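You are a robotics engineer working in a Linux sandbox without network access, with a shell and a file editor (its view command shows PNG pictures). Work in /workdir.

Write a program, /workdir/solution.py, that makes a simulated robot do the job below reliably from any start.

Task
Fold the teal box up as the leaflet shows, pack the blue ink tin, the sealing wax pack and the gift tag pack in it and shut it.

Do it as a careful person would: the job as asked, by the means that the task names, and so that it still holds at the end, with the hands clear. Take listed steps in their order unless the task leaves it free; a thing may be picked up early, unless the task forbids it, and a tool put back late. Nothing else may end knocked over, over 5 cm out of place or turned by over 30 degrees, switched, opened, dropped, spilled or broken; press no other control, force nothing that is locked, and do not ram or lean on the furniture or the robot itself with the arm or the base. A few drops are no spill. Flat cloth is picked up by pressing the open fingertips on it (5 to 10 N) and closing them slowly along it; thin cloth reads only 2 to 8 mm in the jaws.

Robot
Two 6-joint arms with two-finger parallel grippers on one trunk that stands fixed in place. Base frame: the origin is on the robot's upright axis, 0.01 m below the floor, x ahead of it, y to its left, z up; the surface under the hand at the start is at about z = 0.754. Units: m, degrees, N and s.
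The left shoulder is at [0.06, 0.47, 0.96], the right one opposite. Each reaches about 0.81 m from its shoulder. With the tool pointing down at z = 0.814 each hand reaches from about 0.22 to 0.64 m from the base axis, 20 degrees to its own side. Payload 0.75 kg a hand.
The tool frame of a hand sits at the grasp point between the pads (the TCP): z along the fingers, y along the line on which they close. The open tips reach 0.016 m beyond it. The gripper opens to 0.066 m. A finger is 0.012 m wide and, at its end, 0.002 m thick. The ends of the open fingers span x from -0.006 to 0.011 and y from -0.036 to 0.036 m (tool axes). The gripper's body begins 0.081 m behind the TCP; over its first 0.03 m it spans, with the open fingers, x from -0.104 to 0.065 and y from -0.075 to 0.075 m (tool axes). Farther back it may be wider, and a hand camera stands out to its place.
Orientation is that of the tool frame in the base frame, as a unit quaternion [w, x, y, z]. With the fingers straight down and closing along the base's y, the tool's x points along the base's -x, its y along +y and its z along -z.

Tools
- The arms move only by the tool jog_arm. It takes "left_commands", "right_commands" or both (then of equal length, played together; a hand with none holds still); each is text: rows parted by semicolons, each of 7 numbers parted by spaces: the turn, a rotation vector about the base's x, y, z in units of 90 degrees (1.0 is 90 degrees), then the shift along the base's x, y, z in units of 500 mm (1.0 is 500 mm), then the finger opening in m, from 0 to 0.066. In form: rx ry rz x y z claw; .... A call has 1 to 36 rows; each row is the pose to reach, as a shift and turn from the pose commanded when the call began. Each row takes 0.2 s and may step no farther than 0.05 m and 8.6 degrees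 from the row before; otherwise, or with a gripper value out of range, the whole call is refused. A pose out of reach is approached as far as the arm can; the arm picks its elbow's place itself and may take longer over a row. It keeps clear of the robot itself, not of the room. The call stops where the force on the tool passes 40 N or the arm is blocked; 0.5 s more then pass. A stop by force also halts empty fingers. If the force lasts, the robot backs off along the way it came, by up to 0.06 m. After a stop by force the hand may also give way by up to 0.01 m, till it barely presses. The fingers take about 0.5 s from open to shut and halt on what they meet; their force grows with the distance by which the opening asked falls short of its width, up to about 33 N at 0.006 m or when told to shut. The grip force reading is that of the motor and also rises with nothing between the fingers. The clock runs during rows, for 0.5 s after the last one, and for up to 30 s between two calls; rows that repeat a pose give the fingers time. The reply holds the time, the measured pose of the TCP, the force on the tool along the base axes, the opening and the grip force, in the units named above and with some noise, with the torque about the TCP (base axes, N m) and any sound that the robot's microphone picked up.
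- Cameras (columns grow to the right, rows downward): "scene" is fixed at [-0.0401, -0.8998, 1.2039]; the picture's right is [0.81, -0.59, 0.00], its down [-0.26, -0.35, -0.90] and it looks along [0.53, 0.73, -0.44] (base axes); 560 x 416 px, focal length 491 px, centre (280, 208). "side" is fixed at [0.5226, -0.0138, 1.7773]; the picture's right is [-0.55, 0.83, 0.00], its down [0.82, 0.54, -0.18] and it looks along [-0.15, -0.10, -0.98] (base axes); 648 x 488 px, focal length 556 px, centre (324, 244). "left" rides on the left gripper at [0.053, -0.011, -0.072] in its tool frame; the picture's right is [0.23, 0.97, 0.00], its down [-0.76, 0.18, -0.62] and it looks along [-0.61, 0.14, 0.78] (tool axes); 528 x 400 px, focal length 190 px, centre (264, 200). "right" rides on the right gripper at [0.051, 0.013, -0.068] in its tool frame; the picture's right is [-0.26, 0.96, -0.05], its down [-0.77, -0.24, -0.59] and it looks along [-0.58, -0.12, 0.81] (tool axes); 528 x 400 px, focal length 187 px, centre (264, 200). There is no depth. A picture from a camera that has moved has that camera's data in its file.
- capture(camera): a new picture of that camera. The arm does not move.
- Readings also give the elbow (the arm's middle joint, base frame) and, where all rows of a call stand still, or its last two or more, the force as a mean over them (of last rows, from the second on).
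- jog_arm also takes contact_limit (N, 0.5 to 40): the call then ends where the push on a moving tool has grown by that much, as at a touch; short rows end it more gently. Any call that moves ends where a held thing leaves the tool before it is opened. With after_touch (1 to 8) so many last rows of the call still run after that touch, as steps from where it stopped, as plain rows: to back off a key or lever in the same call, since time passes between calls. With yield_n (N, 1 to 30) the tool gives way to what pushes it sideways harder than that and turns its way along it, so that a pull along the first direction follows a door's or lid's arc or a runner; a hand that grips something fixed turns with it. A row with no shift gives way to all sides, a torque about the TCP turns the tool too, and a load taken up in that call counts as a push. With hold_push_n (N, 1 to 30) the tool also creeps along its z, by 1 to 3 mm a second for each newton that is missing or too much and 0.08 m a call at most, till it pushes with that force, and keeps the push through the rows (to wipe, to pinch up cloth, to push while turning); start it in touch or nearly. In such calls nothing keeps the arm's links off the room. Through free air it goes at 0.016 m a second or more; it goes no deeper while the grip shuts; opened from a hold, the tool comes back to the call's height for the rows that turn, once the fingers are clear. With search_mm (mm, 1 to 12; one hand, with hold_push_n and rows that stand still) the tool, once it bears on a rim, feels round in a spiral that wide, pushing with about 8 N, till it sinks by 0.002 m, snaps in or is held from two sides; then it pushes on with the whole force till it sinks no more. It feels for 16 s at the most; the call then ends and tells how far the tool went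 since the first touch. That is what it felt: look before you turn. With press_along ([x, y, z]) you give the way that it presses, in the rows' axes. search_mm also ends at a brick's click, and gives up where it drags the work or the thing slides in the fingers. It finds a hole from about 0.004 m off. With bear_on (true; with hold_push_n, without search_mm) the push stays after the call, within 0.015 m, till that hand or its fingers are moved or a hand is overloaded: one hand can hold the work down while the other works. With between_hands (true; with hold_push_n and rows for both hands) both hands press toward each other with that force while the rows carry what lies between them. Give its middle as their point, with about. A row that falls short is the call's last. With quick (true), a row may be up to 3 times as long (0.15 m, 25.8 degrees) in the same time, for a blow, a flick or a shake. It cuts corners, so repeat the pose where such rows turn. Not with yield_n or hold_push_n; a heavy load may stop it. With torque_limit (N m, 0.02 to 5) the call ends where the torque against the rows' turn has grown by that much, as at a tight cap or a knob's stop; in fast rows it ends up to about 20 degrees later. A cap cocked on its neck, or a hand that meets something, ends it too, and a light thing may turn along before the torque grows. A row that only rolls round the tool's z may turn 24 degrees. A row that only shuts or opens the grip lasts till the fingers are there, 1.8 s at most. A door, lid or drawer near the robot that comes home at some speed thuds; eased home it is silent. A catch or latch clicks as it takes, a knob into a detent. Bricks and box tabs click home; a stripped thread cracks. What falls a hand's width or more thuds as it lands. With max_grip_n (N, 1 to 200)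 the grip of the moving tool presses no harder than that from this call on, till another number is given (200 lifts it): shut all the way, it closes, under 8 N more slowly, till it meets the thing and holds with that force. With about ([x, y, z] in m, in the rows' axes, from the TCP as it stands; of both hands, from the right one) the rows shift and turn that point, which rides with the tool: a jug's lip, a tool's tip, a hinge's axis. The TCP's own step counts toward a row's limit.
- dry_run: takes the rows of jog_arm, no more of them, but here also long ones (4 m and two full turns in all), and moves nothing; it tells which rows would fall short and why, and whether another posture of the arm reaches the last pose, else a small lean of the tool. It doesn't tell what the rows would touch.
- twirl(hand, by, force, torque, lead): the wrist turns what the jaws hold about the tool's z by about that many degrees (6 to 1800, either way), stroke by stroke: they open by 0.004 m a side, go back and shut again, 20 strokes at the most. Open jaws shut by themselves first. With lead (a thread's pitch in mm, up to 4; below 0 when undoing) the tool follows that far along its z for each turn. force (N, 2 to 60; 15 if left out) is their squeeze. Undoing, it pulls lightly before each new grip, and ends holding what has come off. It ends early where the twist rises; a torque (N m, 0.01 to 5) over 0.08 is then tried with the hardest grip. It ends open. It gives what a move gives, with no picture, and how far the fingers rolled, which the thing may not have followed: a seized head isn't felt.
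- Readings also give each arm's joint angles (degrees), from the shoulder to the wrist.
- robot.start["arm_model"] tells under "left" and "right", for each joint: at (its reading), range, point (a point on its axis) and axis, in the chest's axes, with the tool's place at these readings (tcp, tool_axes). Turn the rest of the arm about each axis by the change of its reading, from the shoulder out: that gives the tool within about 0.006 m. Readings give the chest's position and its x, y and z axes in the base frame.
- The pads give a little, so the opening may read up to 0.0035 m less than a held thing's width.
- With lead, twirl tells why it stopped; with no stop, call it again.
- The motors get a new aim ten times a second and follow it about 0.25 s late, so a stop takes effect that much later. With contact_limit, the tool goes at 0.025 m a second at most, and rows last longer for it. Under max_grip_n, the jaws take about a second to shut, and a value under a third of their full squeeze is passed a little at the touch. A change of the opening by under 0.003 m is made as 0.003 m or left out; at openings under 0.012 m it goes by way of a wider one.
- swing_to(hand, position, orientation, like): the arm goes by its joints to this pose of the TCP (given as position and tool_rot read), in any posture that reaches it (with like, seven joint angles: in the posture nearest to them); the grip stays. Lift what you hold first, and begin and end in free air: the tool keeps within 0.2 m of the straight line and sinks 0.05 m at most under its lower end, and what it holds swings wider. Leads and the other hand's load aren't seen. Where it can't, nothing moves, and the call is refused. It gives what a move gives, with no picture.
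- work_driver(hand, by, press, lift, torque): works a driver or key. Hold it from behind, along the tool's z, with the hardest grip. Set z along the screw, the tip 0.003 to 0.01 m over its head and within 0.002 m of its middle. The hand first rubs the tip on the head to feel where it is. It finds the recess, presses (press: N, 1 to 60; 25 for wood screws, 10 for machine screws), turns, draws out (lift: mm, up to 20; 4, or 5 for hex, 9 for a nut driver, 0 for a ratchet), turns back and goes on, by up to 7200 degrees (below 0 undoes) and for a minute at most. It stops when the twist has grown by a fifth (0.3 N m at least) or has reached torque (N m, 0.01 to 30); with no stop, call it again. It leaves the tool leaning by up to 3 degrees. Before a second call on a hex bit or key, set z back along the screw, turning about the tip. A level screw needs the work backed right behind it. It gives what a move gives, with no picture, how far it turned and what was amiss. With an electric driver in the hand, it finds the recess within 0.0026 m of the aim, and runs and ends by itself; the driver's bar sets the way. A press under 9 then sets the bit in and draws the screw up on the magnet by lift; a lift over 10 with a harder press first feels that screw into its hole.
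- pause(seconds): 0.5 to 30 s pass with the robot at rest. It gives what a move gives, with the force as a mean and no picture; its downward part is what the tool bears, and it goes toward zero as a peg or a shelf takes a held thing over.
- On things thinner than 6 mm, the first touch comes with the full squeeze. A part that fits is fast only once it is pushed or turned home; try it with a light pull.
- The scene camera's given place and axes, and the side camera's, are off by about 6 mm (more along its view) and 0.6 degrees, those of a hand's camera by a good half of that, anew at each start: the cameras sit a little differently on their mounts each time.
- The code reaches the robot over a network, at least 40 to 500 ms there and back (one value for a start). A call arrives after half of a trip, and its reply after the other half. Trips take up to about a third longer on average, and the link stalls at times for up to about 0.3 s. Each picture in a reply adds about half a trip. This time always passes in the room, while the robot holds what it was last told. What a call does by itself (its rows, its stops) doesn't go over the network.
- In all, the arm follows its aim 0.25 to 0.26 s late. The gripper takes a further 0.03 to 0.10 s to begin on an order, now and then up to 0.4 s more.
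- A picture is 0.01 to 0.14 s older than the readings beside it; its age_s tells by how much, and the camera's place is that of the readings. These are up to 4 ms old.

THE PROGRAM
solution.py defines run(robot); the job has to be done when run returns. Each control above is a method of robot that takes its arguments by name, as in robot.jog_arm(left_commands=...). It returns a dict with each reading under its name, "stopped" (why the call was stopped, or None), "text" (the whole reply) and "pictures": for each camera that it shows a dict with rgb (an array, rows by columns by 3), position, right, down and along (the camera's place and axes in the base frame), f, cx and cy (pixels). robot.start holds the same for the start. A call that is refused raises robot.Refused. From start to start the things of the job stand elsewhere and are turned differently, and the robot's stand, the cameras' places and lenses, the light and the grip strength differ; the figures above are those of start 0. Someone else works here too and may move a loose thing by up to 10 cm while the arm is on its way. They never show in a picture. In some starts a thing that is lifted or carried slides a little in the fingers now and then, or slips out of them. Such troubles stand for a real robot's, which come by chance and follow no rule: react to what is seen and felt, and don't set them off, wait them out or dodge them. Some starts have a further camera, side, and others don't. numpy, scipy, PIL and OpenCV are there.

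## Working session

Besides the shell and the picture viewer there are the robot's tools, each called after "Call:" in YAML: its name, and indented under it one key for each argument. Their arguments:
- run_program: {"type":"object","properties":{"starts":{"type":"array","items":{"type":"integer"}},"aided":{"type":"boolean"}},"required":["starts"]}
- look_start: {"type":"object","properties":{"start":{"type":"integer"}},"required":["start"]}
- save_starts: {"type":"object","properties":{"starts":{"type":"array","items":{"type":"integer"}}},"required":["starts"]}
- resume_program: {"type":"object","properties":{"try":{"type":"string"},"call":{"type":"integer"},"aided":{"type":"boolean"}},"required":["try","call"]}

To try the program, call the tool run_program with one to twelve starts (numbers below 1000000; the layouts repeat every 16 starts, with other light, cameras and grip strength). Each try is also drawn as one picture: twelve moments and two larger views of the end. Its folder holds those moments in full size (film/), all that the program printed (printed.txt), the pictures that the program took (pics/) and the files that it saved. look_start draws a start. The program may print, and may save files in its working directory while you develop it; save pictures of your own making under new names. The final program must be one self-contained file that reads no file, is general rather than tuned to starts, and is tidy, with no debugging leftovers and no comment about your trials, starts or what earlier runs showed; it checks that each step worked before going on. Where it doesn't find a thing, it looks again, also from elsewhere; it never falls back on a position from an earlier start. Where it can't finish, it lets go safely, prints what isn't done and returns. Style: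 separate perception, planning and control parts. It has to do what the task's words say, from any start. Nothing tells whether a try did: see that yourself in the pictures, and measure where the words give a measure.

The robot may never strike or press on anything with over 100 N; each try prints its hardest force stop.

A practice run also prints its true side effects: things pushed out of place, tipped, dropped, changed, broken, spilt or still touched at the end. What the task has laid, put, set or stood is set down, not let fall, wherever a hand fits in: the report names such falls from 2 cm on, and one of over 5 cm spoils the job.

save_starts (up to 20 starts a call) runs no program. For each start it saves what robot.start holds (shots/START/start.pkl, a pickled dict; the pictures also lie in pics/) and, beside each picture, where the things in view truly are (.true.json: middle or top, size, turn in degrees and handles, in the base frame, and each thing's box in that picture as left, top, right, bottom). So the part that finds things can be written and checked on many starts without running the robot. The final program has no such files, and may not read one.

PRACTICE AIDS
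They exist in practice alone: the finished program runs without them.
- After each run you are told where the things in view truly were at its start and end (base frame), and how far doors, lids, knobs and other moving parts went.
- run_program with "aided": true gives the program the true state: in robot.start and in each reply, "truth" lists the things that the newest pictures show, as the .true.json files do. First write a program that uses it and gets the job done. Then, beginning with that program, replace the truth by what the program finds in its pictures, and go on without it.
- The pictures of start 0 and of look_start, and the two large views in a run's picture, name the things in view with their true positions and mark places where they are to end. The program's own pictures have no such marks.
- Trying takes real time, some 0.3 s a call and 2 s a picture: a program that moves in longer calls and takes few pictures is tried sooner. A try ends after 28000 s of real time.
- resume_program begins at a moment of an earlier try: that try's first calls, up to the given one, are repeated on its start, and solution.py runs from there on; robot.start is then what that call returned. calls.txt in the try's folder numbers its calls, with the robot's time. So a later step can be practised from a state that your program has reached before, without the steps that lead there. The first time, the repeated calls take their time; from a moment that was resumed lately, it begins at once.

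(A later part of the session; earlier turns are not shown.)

```bash
cd /workdir && wc -l src/*.py && ./sum 076 | head -80
```

```text
  172 src/a_geometry.py
  175 src/b_blank.py
   49 src/b_hand.py
  268 src/c_control.py
  421 src/d_perception.py
  179 src/e_plan.py
  362 src/f_strokes.py
   54 src/g_packing.py
  331 src/h_job.py
 2011 total
076_start32 fb:0|s:12+1s L5 !2|fbe:1+1s|nbe:1|ffe:1|nfe:1+1s|sfw:1|lfw:1+1s|lw:12+4s !2|lf:4 !2|bw:1+1s|pbit:1|pswp:1+1s|pgtp:2|sl:8+3s !7 => the lid doesn't stay shut 1517.4
076_start33 fb:0|s:11+3s L-26 !1|fbe:1|nbe:1|ffe:1+1s|nfe:0|sfw:6+3s !4 => the front wall doesn't stay folded 608.0
076_start35 fb:0|s:11+2s L-43 !6|fbe:1+1s|nbe:1|ffe:1+1s|nfe:1+1s|sfw:1|lfw:1+1s !1|lw:11+1s L7 !3|lf:4 !1|bw:1+1s|pbit:1 !2|pswp:1+1s|pgtp:1|sl:8+2s !2 => the lid doesn't stay shut 1485.4
076_start37 fb:0|s:11+3s L-31 !1|fbe:1|nbe:1|ffe:1+1s|nfe:1+1s|sfw:1|lfw:1+1s|lw:11+3s !3|lf:4 !1|bw:1+1s|pbit:1 L2|pswp:1+1s|pgtp:1|sl:7+4s L7 !4 => the lid doesn't stay shut 1408.2
076_start39 fb:0|s:14+1s !3|fbe:1+1s|nbe:1|ffe:1+1s|nfe:1+1s|sfw:1|lfw:1+1s|lw:11+3s !1|lf:4+1s !1|bw:1+1s|pbit:1+1s|pswp:1+1s|pgtp:1+1s|sl:1 L7 => ok 1546.7
076_start40 fb:0|s:12+3s !3|fbe:1|nbe:1+1s|ffe:1+1s|nfe:1+1s|sfw:1|lfw:1+1s !1|lw:11+2s !1|lf:5+1s !2|bw:1+1s|pbit:1|pswp:1+1s|pgtp:1|sl:7+5s L7 !5 => the lid doesn't stay shut 1484.0
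076_start42 fb:0|s:11+2s L-4 !2|fbe:1+1s|nbe:1|ffe:1|nfe:1+1s L1|sfw:1+1s|lfw:1+1s|lw:11+4s !2|lf:4 !1|bw:2+2s !1 => the back wall doesn't stay folded 1168.7
076_start43 fb:0|s:13+6s L-39 !3|fbe:1+1s|nbe:1+1s|ffe:1|nfe:1 L0|sfw:1|lfw:1+1s L6 !2|lw:12+5s L5|lf:4 !1|bw:1|pbit:1|pswp:2+1s|pgtp:1|sl:7+4s L7 !7 => the lid doesn't stay shut 1694.2
076_start44 fb:0|s:10+7s L-67|fbe:1|nbe:1+1s|ffe:1+1s|nfe:1+1s|sfw:1+1s|lfw:1+1s L6|lw:10+3s !2|lf:4 !2|bw:1+1s|pbit:1+1s|pswp:1+1s !1|pgtp:1|sl:1 => ok 1592.4
076_start46 fb:0|s:12+5s L5 !2|fbe:1|nbe:1+1s|ffe:1+1s|nfe:1+1s|sfw:1|lfw:1+1s|lw:11+3s !2|lf:4 !2|bw:1+1s|pbit:1|pswp:1+1s|pgtp:1|sl:6+2s !3 => the lid doesn't stay shut 1535.9
076_start47 fb:0|s:14+2s L-3 !5|fbe:1|nbe:1|ffe:1+1s|nfe:1|sfw:1|lfw:1+1s !1|lw:12+4s !2|lf:4+3s !1|bw:1+1s|pbit:1|pswp:1+1s|pgtp:1|sl:6+1s L7 !5 => the lid doesn't stay shut 1688.5
```

```bash
cd /workdir && cat src/f_strokes.py
```

```text
# ======================================================================================
# Planning: the strokes that fold the box (millimetres)
# ======================================================================================

SIDES = {"far": 1, "near": -1}


def stance(box, place, yaw, lean=0.0, width=0.0, press=0.0, sideways=0.0):
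    """Fingertips at a place in the box frame. The hand leans to the front, and to the far side."""
    axes = turn(EX, -lean) @ turn(EY, sideways) @ turn(EZ, yaw) @ DOWN
    return Mark(box.frame @ pose(axes, vec(*place) * MM), width * MM, press)


def on_panel(box, name, x, y, z=CARD / 2):
    """Where a point of the flat blank now is, in the box frame."""
    return apply(inverse(box.frame) @ box.place[name], vec(x, y, z) * MM) / MM


class Hold:
    """A hand's way in to holding the card, and the same way out."""

    def __init__(self, arm, *marks):
        self.mark = marks[-1]
        self.approach, self.take = Travel(arm, marks[0]), Move(arm, *marks[1:], speed=BRISK)
        self.release = Move(arm, *marks[-2::-1], speed=BRISK)
        self.begin, self.end = [self.approach, self.take], [self.release, Travel(arm)]


def pin(box, arm, x, y, yaw, lean, width=50, press=20):
    """Both fingertips bear down on flat card."""
    down = stance(box, (x, y, CARD + 5 * abs(np.sin(np.radians(lean)))), yaw, lean, width)
    return Hold(arm, down.raised(0.07), down.raised(0.004), down, down.pressed(press))


def wall_grip(box, arm, side, y, yaw, lean=0):
    """The fingers hold a side wall by its faces."""
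    around = stance(box, on_panel(box, side + " side", 126 * SIDES[side], y), yaw, lean, 30)
    return Hold(arm, around.raised(0.045), around, around.opened(0))


def slides(box, hands, displacement):
    """Ways to move the box over the table: by a raised side wall, else under the fingertips."""
    moved, tops = box.moved(displacement @ box.frame), cv2.dilate(Grid.tops(box), disc(2))

    def carried(cost, hold, arm, *how):
        here, there = hold(box, arm, *how), hold(moved, arm, *how)
        way = [here.mark.toward(there.mark, k / 6) for k in range(1, 7)]
        body = apply(here.mark.tip @ inverse(TIP), HAND_BODY.points)
        over_box = (body[:, 2] - tops[Grid.cells(body)]).min()
        return Plan([*here.begin, Move(arm, *way), there.release], cost, over_box)

    for arm, yaw, lean in product(hands.arms, (90, -90), (0, 30)):
        for side in SIDES:
            if box.angles[side + " side"] > 70:
                yield carried(1e-4 * lean, wall_grip, arm, side, 0, yaw, lean * arm.side)
        if box.angles["front wall"] < 45:
            for x in (0, 35):
                yield carried(0.022 + 1e-4 * (lean + x), pin, arm, x, -30, yaw, lean * arm.side, 66, 8)


class Fold:
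    """One hand's strokes at a crease whose parent panel lies on the table.

    The inner fingertip pins the parent, `inset` from the crease. The hand tilts inward about it,
    and the outer finger carries the panel round. The card springs back by about half, so each
    stroke starts with the inner fingertip farther in and goes farther round.
    """

    PRESS = 20.0
    MAX_TILT = 48.0

    def __init__(self, box, name, arm, along, flipped):
        self.frame = box.crease(name) @ shift(along * MM * EY)
        self.depth, self.angle, self.arm = PANELS[name].depth, box.angles[name], arm
        self.roll = turn(EZ, 180 * flipped)

    def mark(self, inset, tilt, width, press=PRESS, lift=0.0, squeeze=0.0):
        axes = turn(EY, -tilt) @ turn(EZ, 90) @ DOWN
        height = CARD / 2 + lift + 2 * np.sin(np.radians(max(tilt, 0)))
        middle = vec(-inset, 0, height) - axes[:, 1] * width / 2
        return Mark(self.frame @ pose(axes @ self.roll, middle * MM), (width - squeeze) * MM, press)

    def outer_face(self, inset, angle, radius):
        """A point of the panel's outer face, as seen from the inner fingertip."""
        return polar(radius, angle) + polar(CARD / 2, angle - 90) + vec(inset, -CARD / 2)

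    def span(self, inset):
        return self.outer_face(inset, self.angle, self.depth)[0]

    def carry_edge(self, inset, last, tilt=0.0):
        """(tilt, width) pairs that keep the panel's edge on one spot of the outer finger."""
        spot = self.outer_face(inset, self.angle, self.depth) @ polar(1, tilt + 90)
        for angle in np.linspace(self.angle, last, int((last - self.angle) / 7) + 2):
            edge = self.outer_face(inset, angle, self.depth)
            tilt = bearing(edge) - np.degrees(np.arcsin(min(1, spot / np.linalg.norm(edge))))
            tilt = min(tilt, self.MAX_TILT)
            yield tilt, edge @ polar(1, tilt) - 0.09 * edge @ polar(1, tilt + 90)

    def carry_face(self, inset, last):
        """(tilt, width) pairs that keep the outer fingertip on one spot of the panel's face."""
        for angle in np.linspace(85, last, 8):
            spot = self.outer_face(inset, angle, min(0.63 * self.depth, 0.78 * inset)) - vec(0, 1)
            yield bearing(spot), np.linalg.norm(spot)

    def stroke(self, last):
        if self.angle < 20:
            return self.pinch()
        return self.by_edge(min(last, 120, self.angle + 75)) if self.angle < 55 else self.by_face(last)

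    def pinch(self):
        """The flat panel is lifted by friction: its cut edge is squeezed while the hand tilts."""
        inset = min(14, 63 - self.depth)
        span = self.span(inset)
        tilt = -np.degrees(2.9 / span)
        arc = list(self.carry_edge(inset, self.angle + 52, tilt))
        up = [self.mark(inset, t, w - min(t / 8, 4), 25 - t / 5, squeeze=9) for t, w in arc[2:]]
        back = [up[-1], self.mark(inset, arc[-1][0], arc[-1][1] + 6),
                self.mark(inset, arc[-1][0] - 20, 66)]
        return [*self.enter(inset, tilt, min(66, span + 5)),
                Move(self.arm, self.mark(inset, tilt, span, squeeze=8),
                     self.mark(inset, tilt + 4, span, 26, squeeze=8), speed=(0.004, 0.55), grip=6),
                Move(self.arm, self.mark(inset, tilt + 6, span, 26, squeeze=12), speed=SLOW, grip=14),
                Move(self.arm, *up, speed=(0.01, 4), grip=14), self.leave(inset, back)]

    def by_edge(self, last):
        inset = min(24, 63 - self.span(0))
        path = [self.mark(inset, *pair) for pair in self.carry_edge(inset, last)]
        return [*self.enter(inset, 0, min(66, self.span(inset) + 6)),
                Move(self.arm, *path, speed=BRISK), self.leave(inset, path[:3:-1])]

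    def by_face(self, last):
        inset = min(self.depth - 4, 68 - self.span(0))
        path = [self.mark(inset, *pair)
                for pair in ((15, min(66, inset + 24)), *self.carry_face(inset, last))]
        return [*self.enter(inset, 0, 66), Move(self.arm, *path, speed=BRISK, hold=10),
                self.leave(inset, path[::-1])]

    def enter(self, inset, tilt, width):
        top = self.depth * np.sin(np.radians(min(self.angle, 90))) + 12
        first = min(inset, width - self.span(0) - 4)
        return [Travel(self.arm, self.mark(first, tilt, width, 0, top)),
                Move(self.arm, self.mark(first, tilt, width, 0, max(top - 20, 4)),
                     self.mark((first + inset) / 2, tilt, width, 0, 2),
                     self.mark(inset, tilt, width, 0), self.mark(inset, tilt, width))]

    def leave(self, inset, back):
        """The hand eases off before it opens, or the inner finger would dig into the card."""
        upright = self.mark(inset, 0, 66, 0)
        return Move(self.arm, *[mark.pressed(5) for mark in (back[0], *back)], upright,
                    upright.raised(0.008), self.mark(15, 0, 66, 0, self.depth + 12), speed=BRISK)


def folds(box, hands, name, last):
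    places = (0, 25, -25, 52, -52) if name.endswith("side") else (0, 22, -22)
    for arm, along, flipped in product(hands.arms, places, (0, 1)):
        yield Plan(Fold(box, name, arm, along, flipped).stroke(last), 1e-4 * abs(along))


def ear_twists(box, hands, name):
    """One hand pins the blank; the other takes an ear by its faces and turns it far in."""
    side, end, _ = name.split()
    s, (e, last, hold) = SIDES[side], {"front": (1, 142, 15), "back": (-1, 155, 8)}[end]
    wall, first = side + " side", box.angles[name]
    places = {angle: on_panel(box.folded({name: angle, wall: 86}), name, 124 * s, 114 * e)
              for angle in np.linspace(first, last, 19)}
    for arm, yaw in product(hands.arms, (90, -90)):
        around = stance(box, on_panel(box, name, 124 * s, 114 * e), yaw + s * e * first, width=30)
        grip = Hold(arm, around.raised(0.045), around, around.opened(0))
        arc = {angle: stance(box, place, yaw + s * e * angle) for angle, place in places.items()}
        back = [mark for angle, mark in arc.items() if angle > 88][::-1]
        free = back[-1].opened(0.025)
        helper = hands.other(arm)
        for x, pin_yaw, lean in product((0, -50 * s), (90, -90), (30, 42)):
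            held = pin(box, helper, x, 172 * helper.side, pin_yaw, lean * helper.side)
            yield Plan([grip.approach, *held.begin, grip.take,
                        Move(arm, *arc.values(), speed=(0.01, 9), hold=hold),
                        Move(arm, *back, free, free.raised(0.045), speed=(0.012, 9)), *held.end],
                       4e-5 * abs(x) + 1e-4 * lean)


def rocks(box, hands):
    """The front panels are pinned and the rest is tipped up, which breaks the crease between."""
    hinge = box.frame @ shift(PANELS["front wall"].crease[:3, 3])
    for side, yaw, x, pin_yaw, lean in product(SIDES, (90, -90), (0, 30), (90, -90), (28, 42)):
        grip = wall_grip(box, hands.right, side, -25, yaw)
        held = pin(box, hands.left, -x * SIDES[side], 112, pin_yaw, lean, press=18)
        arc = [Mark(pose(turn(hinge[:3, 0], -angle / 2) @ grip.mark.tip[:3, :3],
                         (hinge @ pose(turn(EX, -angle)) @ inverse(hinge) @ grip.mark.tip)[:3, 3]), 0)
               for angle in np.linspace(0, 54, 7)]
        yield Plan([grip.approach, *held.begin, grip.take, Move(hands.right, *arc, hold=6),
                    Move(hands.right, *arc[:2:-1]), *held.end, Move(hands.right, *arc[2::-1]),
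                    grip.release], 0.006 * (side == "far") + 1e-4 * (x + lean))


class FrontRoll:
    """The left hand raises the front wall, rolls its upper panels over and holds them together.

    The right hand pins the floor at first; then it bears on the wall's top to drive the tabs home.
    """

    HINGE = PANELS["front wall"].crease[1:3, 3] / MM
    LEAN = 43

    def __init__(self, box, hands, sideways):
        self.box, self.hands, self.sideways = box, hands, sideways
        self.creased = box.angles["wall top"] + box.angles["inner wall"] > 20

    def spot(self, wall, roll, along):
        """(y, z) on the inner wall's outer face, given the front wall's angle and the roll."""
        return (self.HINGE + polar(PANELS["front wall"].depth, wall)
                + polar(PANELS["wall top"].depth, wall + min(roll, 80))
                + polar(along, wall + roll) + polar(CARD / 2, wall + roll - 90))

    def middle(self, place, lean, width):
        return stance(self.box, (-50, *place), 0, lean, width,
                      sideways=self.sideways * (1 - lean / self.LEAN))

    def inner_tip(self, place, lean, width):
        return self.middle(place + polar(width / 2, -lean), lean, width)

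    def astride(self, wall, roll, slack=0):
        """The inner fingertip near the inner wall's edge, the outer one outside the front wall."""
        inner, outward = self.spot(wall, roll, 42), polar(1, wall - 90)
        lean = np.clip(135 - 0.55 * (wall + roll), 4, self.LEAN)
        loose = max(0, 95 - roll)
        if self.creased and roll > 55:      # only the outer finger can raise the wall then
            lean, loose = min(lean, 78 - 0.7 * wall), 0
        across = ((self.HINGE - inner) @ outward + CARD / 2) / (polar(1, -lean) @ outward)
        return self.inner_tip(inner - polar(slack / 2, -lean), lean, min(66, across + slack + loose))

    def rolled(self, roll):
        wall = np.interp(roll, (0, 50, 95, 128, 152), (94, 93, 87, 86, 88))
        return self.astride(wall, roll).pressed(4 * np.sin(np.radians(roll)))

    def lift(self, wall, roll):
        """The way in, till the front wall nearly stands."""
        if self.creased:
            around = self.astride(wall, roll, 18)
            return [Mark(around.tip @ shift(-0.04 * EZ)), around,
                    *[self.astride(angle, roll - 12) for angle in np.linspace(wall, 94, 6)]]
        walls = np.linspace(min(wall, 60), 68, 6)
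        under = [self.spot(angle, 0, 47) - polar(21, 68) + (2, 0) for angle in walls]
        return [*[self.inner_tip(under[0] + away, 35, 4) for away in ((35, 55), (15, 3))],
                *[self.inner_tip(place, min(self.LEAN, 35 + (angle - wall) / 2), 4)
                  for angle, place in zip(walls, under)],
                self.inner_tip(self.spot(72, 0, 39), self.LEAN, 66)]

    def script(self, top_lean, top_sideways):
        (left, right), angles = self.hands.arms, self.box.angles
        roll = angles["wall top"] + angles["inner wall"]
        held = pin(self.box, right, 0, -25, -90, -28, 10, 22)
        first, *lift = self.lift(angles["front wall"], roll)
        bend = map(self.rolled, np.linspace(roll, max(roll + 10, 100), 11))
        wide, low = self.middle((66, CARD), 4, 34), self.middle((78.2, 7), 3, 0)
        back, ahead = self.middle((79, 6), -2, 0), self.middle((80.5, 9), 10, 0)
        prise = [Move(left, back.opened(0.01), back), Move(left, ahead, speed=SLOW, hold=2)]
        work_in = [Encore(left, low.opened(0.013), ahead.opened(0.013), ahead, ahead),
                   Encore(left, back, speed=SLOW, hold=1),
                   *[Encore(left, low.pressed(8), grip=grip, hold=2) for grip in (9, 5)]]
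        ready, over, top = (stance(self.box, (66, y, z), -90, top_lean, sideways=top_sideways)
                            for y, z in ((0, 90), (76, 80), (76, 58)))
        return [Travel(left, first), *held.begin, Move(left, *lift), Move(left, *bend),
                *[Move(left, self.rolled(angle - 7), self.rolled(angle))
                  for angle in (114, 128, 141, 152) if angle > roll + 10],
                Move(left, wide, wide.pressed(12)), Move(left, wide.pressed(3)), *prise,
                Move(left, ahead.opened(0.022), back.opened(0.022)), *prise, Move(left, low),
                held.release, Move(right, ready, over, speed=BRISK),
                Move(right, top, top.pressed(25)), Encore(right, top.pressed(29)),
                *[Move(left, low.pressed(8), grip=grip) for grip in (13, 9, 6)], *work_in * 2,
                Move(left, low.opened(0.025), speed=SLOW, hold=3),
                Move(right, top, over, ready, speed=BRISK),
                Move(left, low.opened(0.06), low.opened(0.06).raised(0.07), speed=BRISK)]


def front_rolls(box, hands):
    for left, back, right in product((0, -12, -24), (0, -18, -30), (8, 15, 22, 30)):
        yield Plan(FrontRoll(box, hands, left).script(back, right),
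                   2e-4 * (right - left) - 7e-4 * back)


def steady(box, arm, side):
    """A hand that leans out of the lid's way holds a side wall down."""
    marks = [stance(box, (94.5 * SIDES[side], y, z), -90, 42, 22)
             for y, z in ((130, 78), (68, 66), (45, 32))]
    return Hold(arm, *marks, marks[-1].opened(0), marks[-1].opened(0).pressed(8))


def back_raisings(box, hands):
    """The right hand takes the lid by its flap and swings it up, and the back wall with it."""
    def mark(wall, lid, yaw, width=0, out=0):
        raised = box.folded({"back wall": wall, "lid": lid})
        lean = box.angles["lid flap"] - 90 + 0.85 * wall
        return stance(box, on_panel(raised, "lid flap", 0, -310 - out), yaw, lean, width)

    first, lid = box.angles["back wall"], box.angles["lid"]
    for side, yaw in product(SIDES, (0, 180)):
        held = steady(box, hands.left, side)
        grip = Hold(hands.right, mark(first, lid, yaw, 30, 45), mark(first, lid, yaw, 30),
                    mark(first, lid, yaw))
        up = [mark(wall, min(10, (wall - first) / 2), yaw) for wall in np.linspace(first, 90, 10)]
        down = [mark(wall, (wall - 45) / 5, yaw) for wall in (80, 68, 56, 45)]
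        yield Plan([grip.approach, *held.begin, grip.take,
                    Move(hands.right, *up, speed=(0.015, 5), hold=12),
                    Move(hands.right, *down, mark(45, 0, yaw, 30), mark(45, 0, yaw, 30, 45),
                         speed=(0.015, 5)), *held.end])


def lid_push(box, along, wall, lid, off=2):
    """Both fingertips on the outside of the lid, or farther along on its flap."""
    raised = box.folded({"back wall": wall, "lid": lid})
    place = on_panel(raised, "lid" if along < 153 else "lid flap", 0, -135.2 - along, -off)
    return stance(box, place, -90, 0.3 * max(wall + lid - 90, 0) - 50, 56)


def tucks(box, hands):
    """The right hand pushes the lid over, and the left one tucks its flap in; each backs the other.

    The lower finger bends the flap and leads it in; then the upper one pushes the lid down.
    """
    (left, right), wall, lid = hands.arms, box.angles["back wall"], box.angles["lid"]
    standing = 90 if lid < 15 else 85

    def on_flap(yaw, slope, bend, lean, width=54, away=0):
        """slope is the lid's, against the table."""
        slope = min(slope, max(box.ajar, 11))
        raised = box.folded(dict(zip(BACK, (standing, 180 - slope - standing, bend))))
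        lower = on_panel(raised, "lid flap", 0, -314, 0)[1:] + (away, 0)
        return stance(box, (0, *(lower - polar(width / 2, -lean))), yaw, lean, width)

    def on_lid(yaw, z, lean, width):
        return stance(box, (0, *(vec(44, z) + polar(width / 2, -lean))), yaw, lean, width)

    def backing(arm, *places):
        return [stance(box, (0, y, z), -90, 45 * arm.side, 56) for y, z in places]

    push, upright = partial(lid_push, box, 166 if lid < 15 else 125), min(50, 2 * lid)
    swing = [push(*angles) for angles in (*np.linspace((wall, lid), (90, upright), 7),
                                          *np.linspace((91, upright), (91, 60), 7))]
    before = Hold(left, *backing(left, (150, 85), (105, 44), (87, 44)))
    for lower, upper in ((partial(on_flap, yaw), partial(on_lid, yaw)) for yaw in (0, 180)):
        bend = [lower(*angles, 45) for angles in np.linspace((26, 60), (23, 102), 5)]
        yield Plan([Travel(right, push(wall, lid, 45).raised(0.05)), *before.begin,
                    Move(right, push(wall, lid, 30), *swing, speed=BRISK), before.release,
                    Travel(left, lower(36, 45, 60, 35, 60)),
                    Move(left, *[lower(slope, 50, 60, 35) for slope in (36, 31, 27)]),
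                    Move(right, push(91, 50), *backing(right, (-50, 135), (-115, 75)), speed=BRISK),
                    Move(right, *backing(right, (-110, 42), (-81, 42))),
                    Thread(left, *bend, lower(21, 104, 45, 33), lower(11.5, 104, 45, 33),
                           nudge=-0.004 * box.frame[:3, 1]),
                    Move(left, upper(82, 22, 36), upper(78, 20, 58), upper(56, 26, 58), hold=3),
                    Move(left, upper(105, 26, 58), speed=BRISK),
                    Move(right, *backing(right, (-125, 42), (-210, 110)), speed=BRISK), Travel(left)])


def lid_presses(box, hands):
    """One fingertip presses the lid down until the other one lands on the front wall."""
    for arm, yaw, sideways in product(hands.arms, (0, 180), (0, -20)):
        flush = stance(box, (0, 62, 56), yaw, 0, 31, sideways=sideways)
        yield Plan([Travel(arm, flush.raised(0.06)), Move(arm, flush, flush.pressed(9), hold=12),
                    Move(arm, flush, flush.raised(0.06))], 2e-4 * abs(sideways))
```

```bash
cd /workdir && cat src/c_control.py
```

```text
# ======================================================================================
# Control
# ======================================================================================

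FAST, BRISK, WORK, SLOW = (0.04, 8), (0.012, 7), (0.008, 4), (0.004, 2.5)     # m, degrees a row
GENTLE = 9                                                                    # N, to grip a pack


class Unfinished(Exception):
    """A step of the job could not be done."""


class Stopped(Exception):
    """A move was cut short; the hand now rests where it had got to."""


class Slipped(Stopped):
    """The hand has lost its load."""


class Mark:
    """A waypoint: pose of the fingertips, opening, and the force that they bear down with."""

    def __init__(self, tip, width=OPEN, press=0.0):
        self.tip, self.width, self.press = tip, width, press

    def toward(self, other, s):
        return Mark(between(self.tip, other.tip, s), self.width + s * (other.width - self.width),
                    self.press + s * (other.press - self.press))

    def moved(self, t):
        return Mark(t @ self.tip, self.width, self.press)

    def raised(self, height):
        return Mark(shift(height * EZ) @ self.tip, self.width)

    def opened(self, width):
        return Mark(self.tip, width, self.press)

    def pressed(self, press):
        return Mark(self.tip, self.width, press)


class Move:
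    """A line of a script: one hand passes these waypoints, then holds still for some seconds."""

    def __init__(self, arm, *marks, speed=WORK, hold=0, grip=200):
        self.arm, self.marks, self.speed, self.hold, self.grip = arm, marks, speed, hold, grip


class Travel(Move):
    """A move by any way through free air; with no waypoint, to the hand's parking place."""


class Release(Move):
    """A move in which the hand lets go of its load."""


class Encore(Move):
    """A move that is left out once the tabs have clicked."""


class Thread(Move):
    """A move against a spring whose last step goes down behind an edge.

    Where that step is blocked it is tried again, each time farther on by the nudge.
    """

    def __init__(self, arm, *marks, nudge):
        super().__init__(arm, *marks)
        self.nudge = nudge


class Arm:
    """What is known of one arm: its calibration, its readings and its last command.

    All poses that come in or go out are true poses of the fingertips' middle.
    """

    SAG = vec(0, 0, 0.85, 0, 0, 0)                           # degrees per metre of lever
    STIFFNESS = np.radians([175, 245, 250, 60, 100, 20])     # N m per degree

    def __init__(self, name, start):
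        self.name = name
        self.kin = Kinematics(start["arm_model"][name])
        self.side = np.sign(self.kin.shoulder[1])
        self.calibration = np.zeros(11)    # joint offsets, shift and tilt of the base
        self.sense = np.zeros(6)           # which way each joint last moved, -1 to 1
        self.load = None                   # the pack in the hand, in the frame of the fingertips
        self.read(start)
        self.command = self.tool
        self.goal, self.goal_q = Mark(self.tip), self.q

    def read(self, reply):
        w, x, y, z = reply[self.name + "_tool_rot"]
        self.tool = pose(Rotation.from_quat([x, y, z, w]).as_matrix(),
                         reply[self.name + "_position"])
        self.q = self.kin.inverse(self.tool)
        self.opening = reply[self.name + "_width"]
        self.force = np.array(reply[self.name + "_contact_force"])

    def levers(self, q, point=vec(0, 0, -0.1)):
        """The lever about each joint of a weight at that point of the hand."""
        tool, points, axes = self.kin.chain(q)
        arm = apply(tool, point)[..., None, :] - points
        return axes[..., 1] * arm[..., 0] - axes[..., 0] * arm[..., 1]

    def base(self):
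        r = rot(np.append(self.calibration[9:11], 0))
        return pose(r, self.kin.shoulder - r @ self.kin.shoulder + self.calibration[6:9])

    def true_tool(self, q):
        return self.base() @ self.kin.forward(q + self.calibration[:6] + self.SAG * self.levers(q))

    def ideal_tool(self, tip):
        return inverse(self.base()) @ tip @ inverse(TIP)

    def joints_for(self, tip):
        """The motor angles that put the fingertips there."""
        q = self.kin.inverse(self.ideal_tool(tip))
        return q - self.calibration[:6] - self.SAG * self.levers(q)

    @property
    def tip(self):
        return self.true_tool(self.q) @ TIP

    def lag(self, q):
        """Where the soft joints rest against their aim: (mean, half width of the dead band)."""
        g = self.levers(q)
        shoulder, elbow = 4.95 * g[1] - 2.05 * g[2] - g[4], 2.0 * g[2] - 0.5 * g[4]
        return (vec(0, 0.05 + 0.61 * shoulder, elbow, 5 * g[3], 4 * g[4], 0),
                vec(0.28, 0.05 + 0.39 * shoulder, 0.15 + 0.65 * elbow, 0.15, 0.12, 0.35))

    def loaded_joints(self, mark):
        """The motor angles for a waypoint, with the joints wound up to give its force."""
        q = self.joints_for(mark.tip)
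        return q + mark.press * self.levers(q, TIP[:3, 3]) / self.STIFFNESS

    def aim(self, mark):
        """The pose to command so that the fingertips come to rest at the waypoint."""
        q = self.loaded_joints(mark)
        self.sense = np.clip(self.sense + (q - self.goal_q) / 0.08, -1, 1)
        self.goal, self.goal_q = mark, q
        mean, friction = self.lag(q)
        sense = self.sense.copy()
        sense[1] = np.interp(mark.press, (12, 22), (sense[1], 1))    # it keeps up a hard press
        return self.kin.forward(q - mean + sense * friction)


class Hands:
    """Moves the arms along paths of fingertip poses."""

    MAX_ROWS = 36

    def __init__(self, robot):
        self.robot = robot
        self.arms = self.left, self.right = Arm("left", robot.start), Arm("right", robot.start)
        self.clicked = False

    def other(self, arm):
        return self.right if arm is self.left else self.left

    def take(self, reply):
        for arm in self.arms:
            arm.read(reply)
        self.clicked |= bool(re.search("heard:.*click", reply["text"]))
        return reply

    def run(self, move):
        if isinstance(move, Encore) and self.clicked:
            return
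        if isinstance(move, Release):
            self.follow(move.arm, move.marks, SLOW)
            move.arm.load = None
        elif isinstance(move, Thread):
            self.thread(move.arm, move.marks, move.nudge)
        else:
            self.follow(move.arm, move.marks, move.speed, move.grip)
        if move.hold:
            self.take(self.robot.pause(seconds=move.hold))

    def thread(self, arm, marks, nudge):
        """What the joints give sideways at one waypoint is added to the next."""
        (*way, top, bottom), given = marks, np.zeros(3)
        for k in range(4):
            for mark in [mark.moved(shift(k * nudge)) for mark in (*way, top, top)]:
                self.follow(arm, [mark.moved(shift(given))], WORK)
                given[:2] = (given + 0.9 * (mark.tip - arm.tip)[:3, 3])[:2].clip(-0.025, 0.025)
            self.follow(arm, [bottom.moved(shift(k * nudge + given))], WORK)
            if arm.tip[2, 3] < bottom.tip[2, 3] + 0.005:
                return
            way = []
        raise Stopped("the way down is blocked")

    def settle(self, arm):
        """Take the present pose as the aim, so that the hand no longer bears on anything."""
        arm.goal_q, arm.sense = arm.q, np.zeros(6)
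        self.set_command(arm, arm.aim(Mark(arm.tip, arm.goal.width).raised(0.003)))

    def set_command(self, arm, command):
        """Go by the joints; afterwards the commanded pose is known exactly."""
        x, y, z, w = Rotation.from_matrix(command[:3, :3]).as_quat().tolist()
        readings = arm.kin.inverse(command) * np.where((1, 0, 0, 1, 0, 1), -arm.side, 1)
        arm.command = command
        with suppress(self.robot.Refused):
            for _ in range(3):
                if not self.take(self.robot.swing_to(
                        hand=arm.name, position=command[:3, 3].tolist(), orientation=[w, x, y, z],
                        like=np.insert(readings, 2, 0).tolist()))["stopped"]:
                    return

    def follow(self, arm, marks, speed, grip=200):
        rows, grip = self.rows(arm, marks, speed), GENTLE if arm.load else grip
        while rows:
            rows = self.subdivided(arm.command, rows)
            batch = rows[:self.MAX_ROWS]
            text = "; ".join(self.written(arm.command, row) for row in batch)
            reply = self.take(self.robot.jog_arm(max_grip_n=grip, **{arm.name + "_commands": text}))
            stop = re.search(r"stopped in row (\d+)", reply["text"])
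            done = int(stop.group(1)) if stop else len(batch)
            last, rows = rows[done - 1], rows[done:]
            arm.command = last.tip
            trouble = reply["stopped"] or ("out of reach" in reply["text"]) * "out of reach"
            short = max(map(float, re.findall(r"short by ([\d.]+) m", reply["text"])), default=1)
            card_slid_off = "left the tool" in trouble and not arm.load
            if card_slid_off or (short < 0.005 and not reply["stopped"]):
                for each in (arm, self.other(arm)):
                    self.set_command(each, each.command)
            elif trouble:
                arm.goal = arm.goal.opened(last.width)
                for each in (arm, self.other(arm)):
                    self.settle(each)
                if "left the tool" in trouble:
                    arm.load = None
                    raise Slipped(trouble)
                raise Stopped(trouble)

    @staticmethod
    def rows(arm, marks, speed):
        """The tool poses and openings to command."""
        rows = []
        for mark in marks:
            last = arm.goal
            distance, angle = gap(last.tip, mark.tip)
            distance = max(distance, abs(last.width - mark.width) / 1.5,
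                           abs(last.press - mark.press) * MM)
            count = int(max(distance / speed[0], angle / speed[1])) + 1
            steps = [last.toward(mark, (k + 1) / count) for k in range(count)]
            rows += [Mark(arm.aim(step), step.width) for step in steps]
        return rows

    @staticmethod
    def subdivided(command, rows):
        """The same rows, with more between those that step too far."""
        more = []
        for last, row in zip([Mark(command, rows[0].width)] + rows, rows):
            distance, angle = gap(last.tip, row.tip)
            count = int(max(distance / 0.049, angle / 8.5)) + 1
            more += [last.toward(row, (k + 1) / count) for k in range(count)]
        return more

    @staticmethod
    def written(command, row):
        turned = rotvec(row.tip[:3, :3] @ command[:3, :3].T) / (np.pi / 2)
        shifted = (row.tip[:3, 3] - command[:3, 3]) / 0.5
        return " ".join("%.6f" % v for v in (*turned, *shifted, np.clip(row.width, 0, OPEN)))
```

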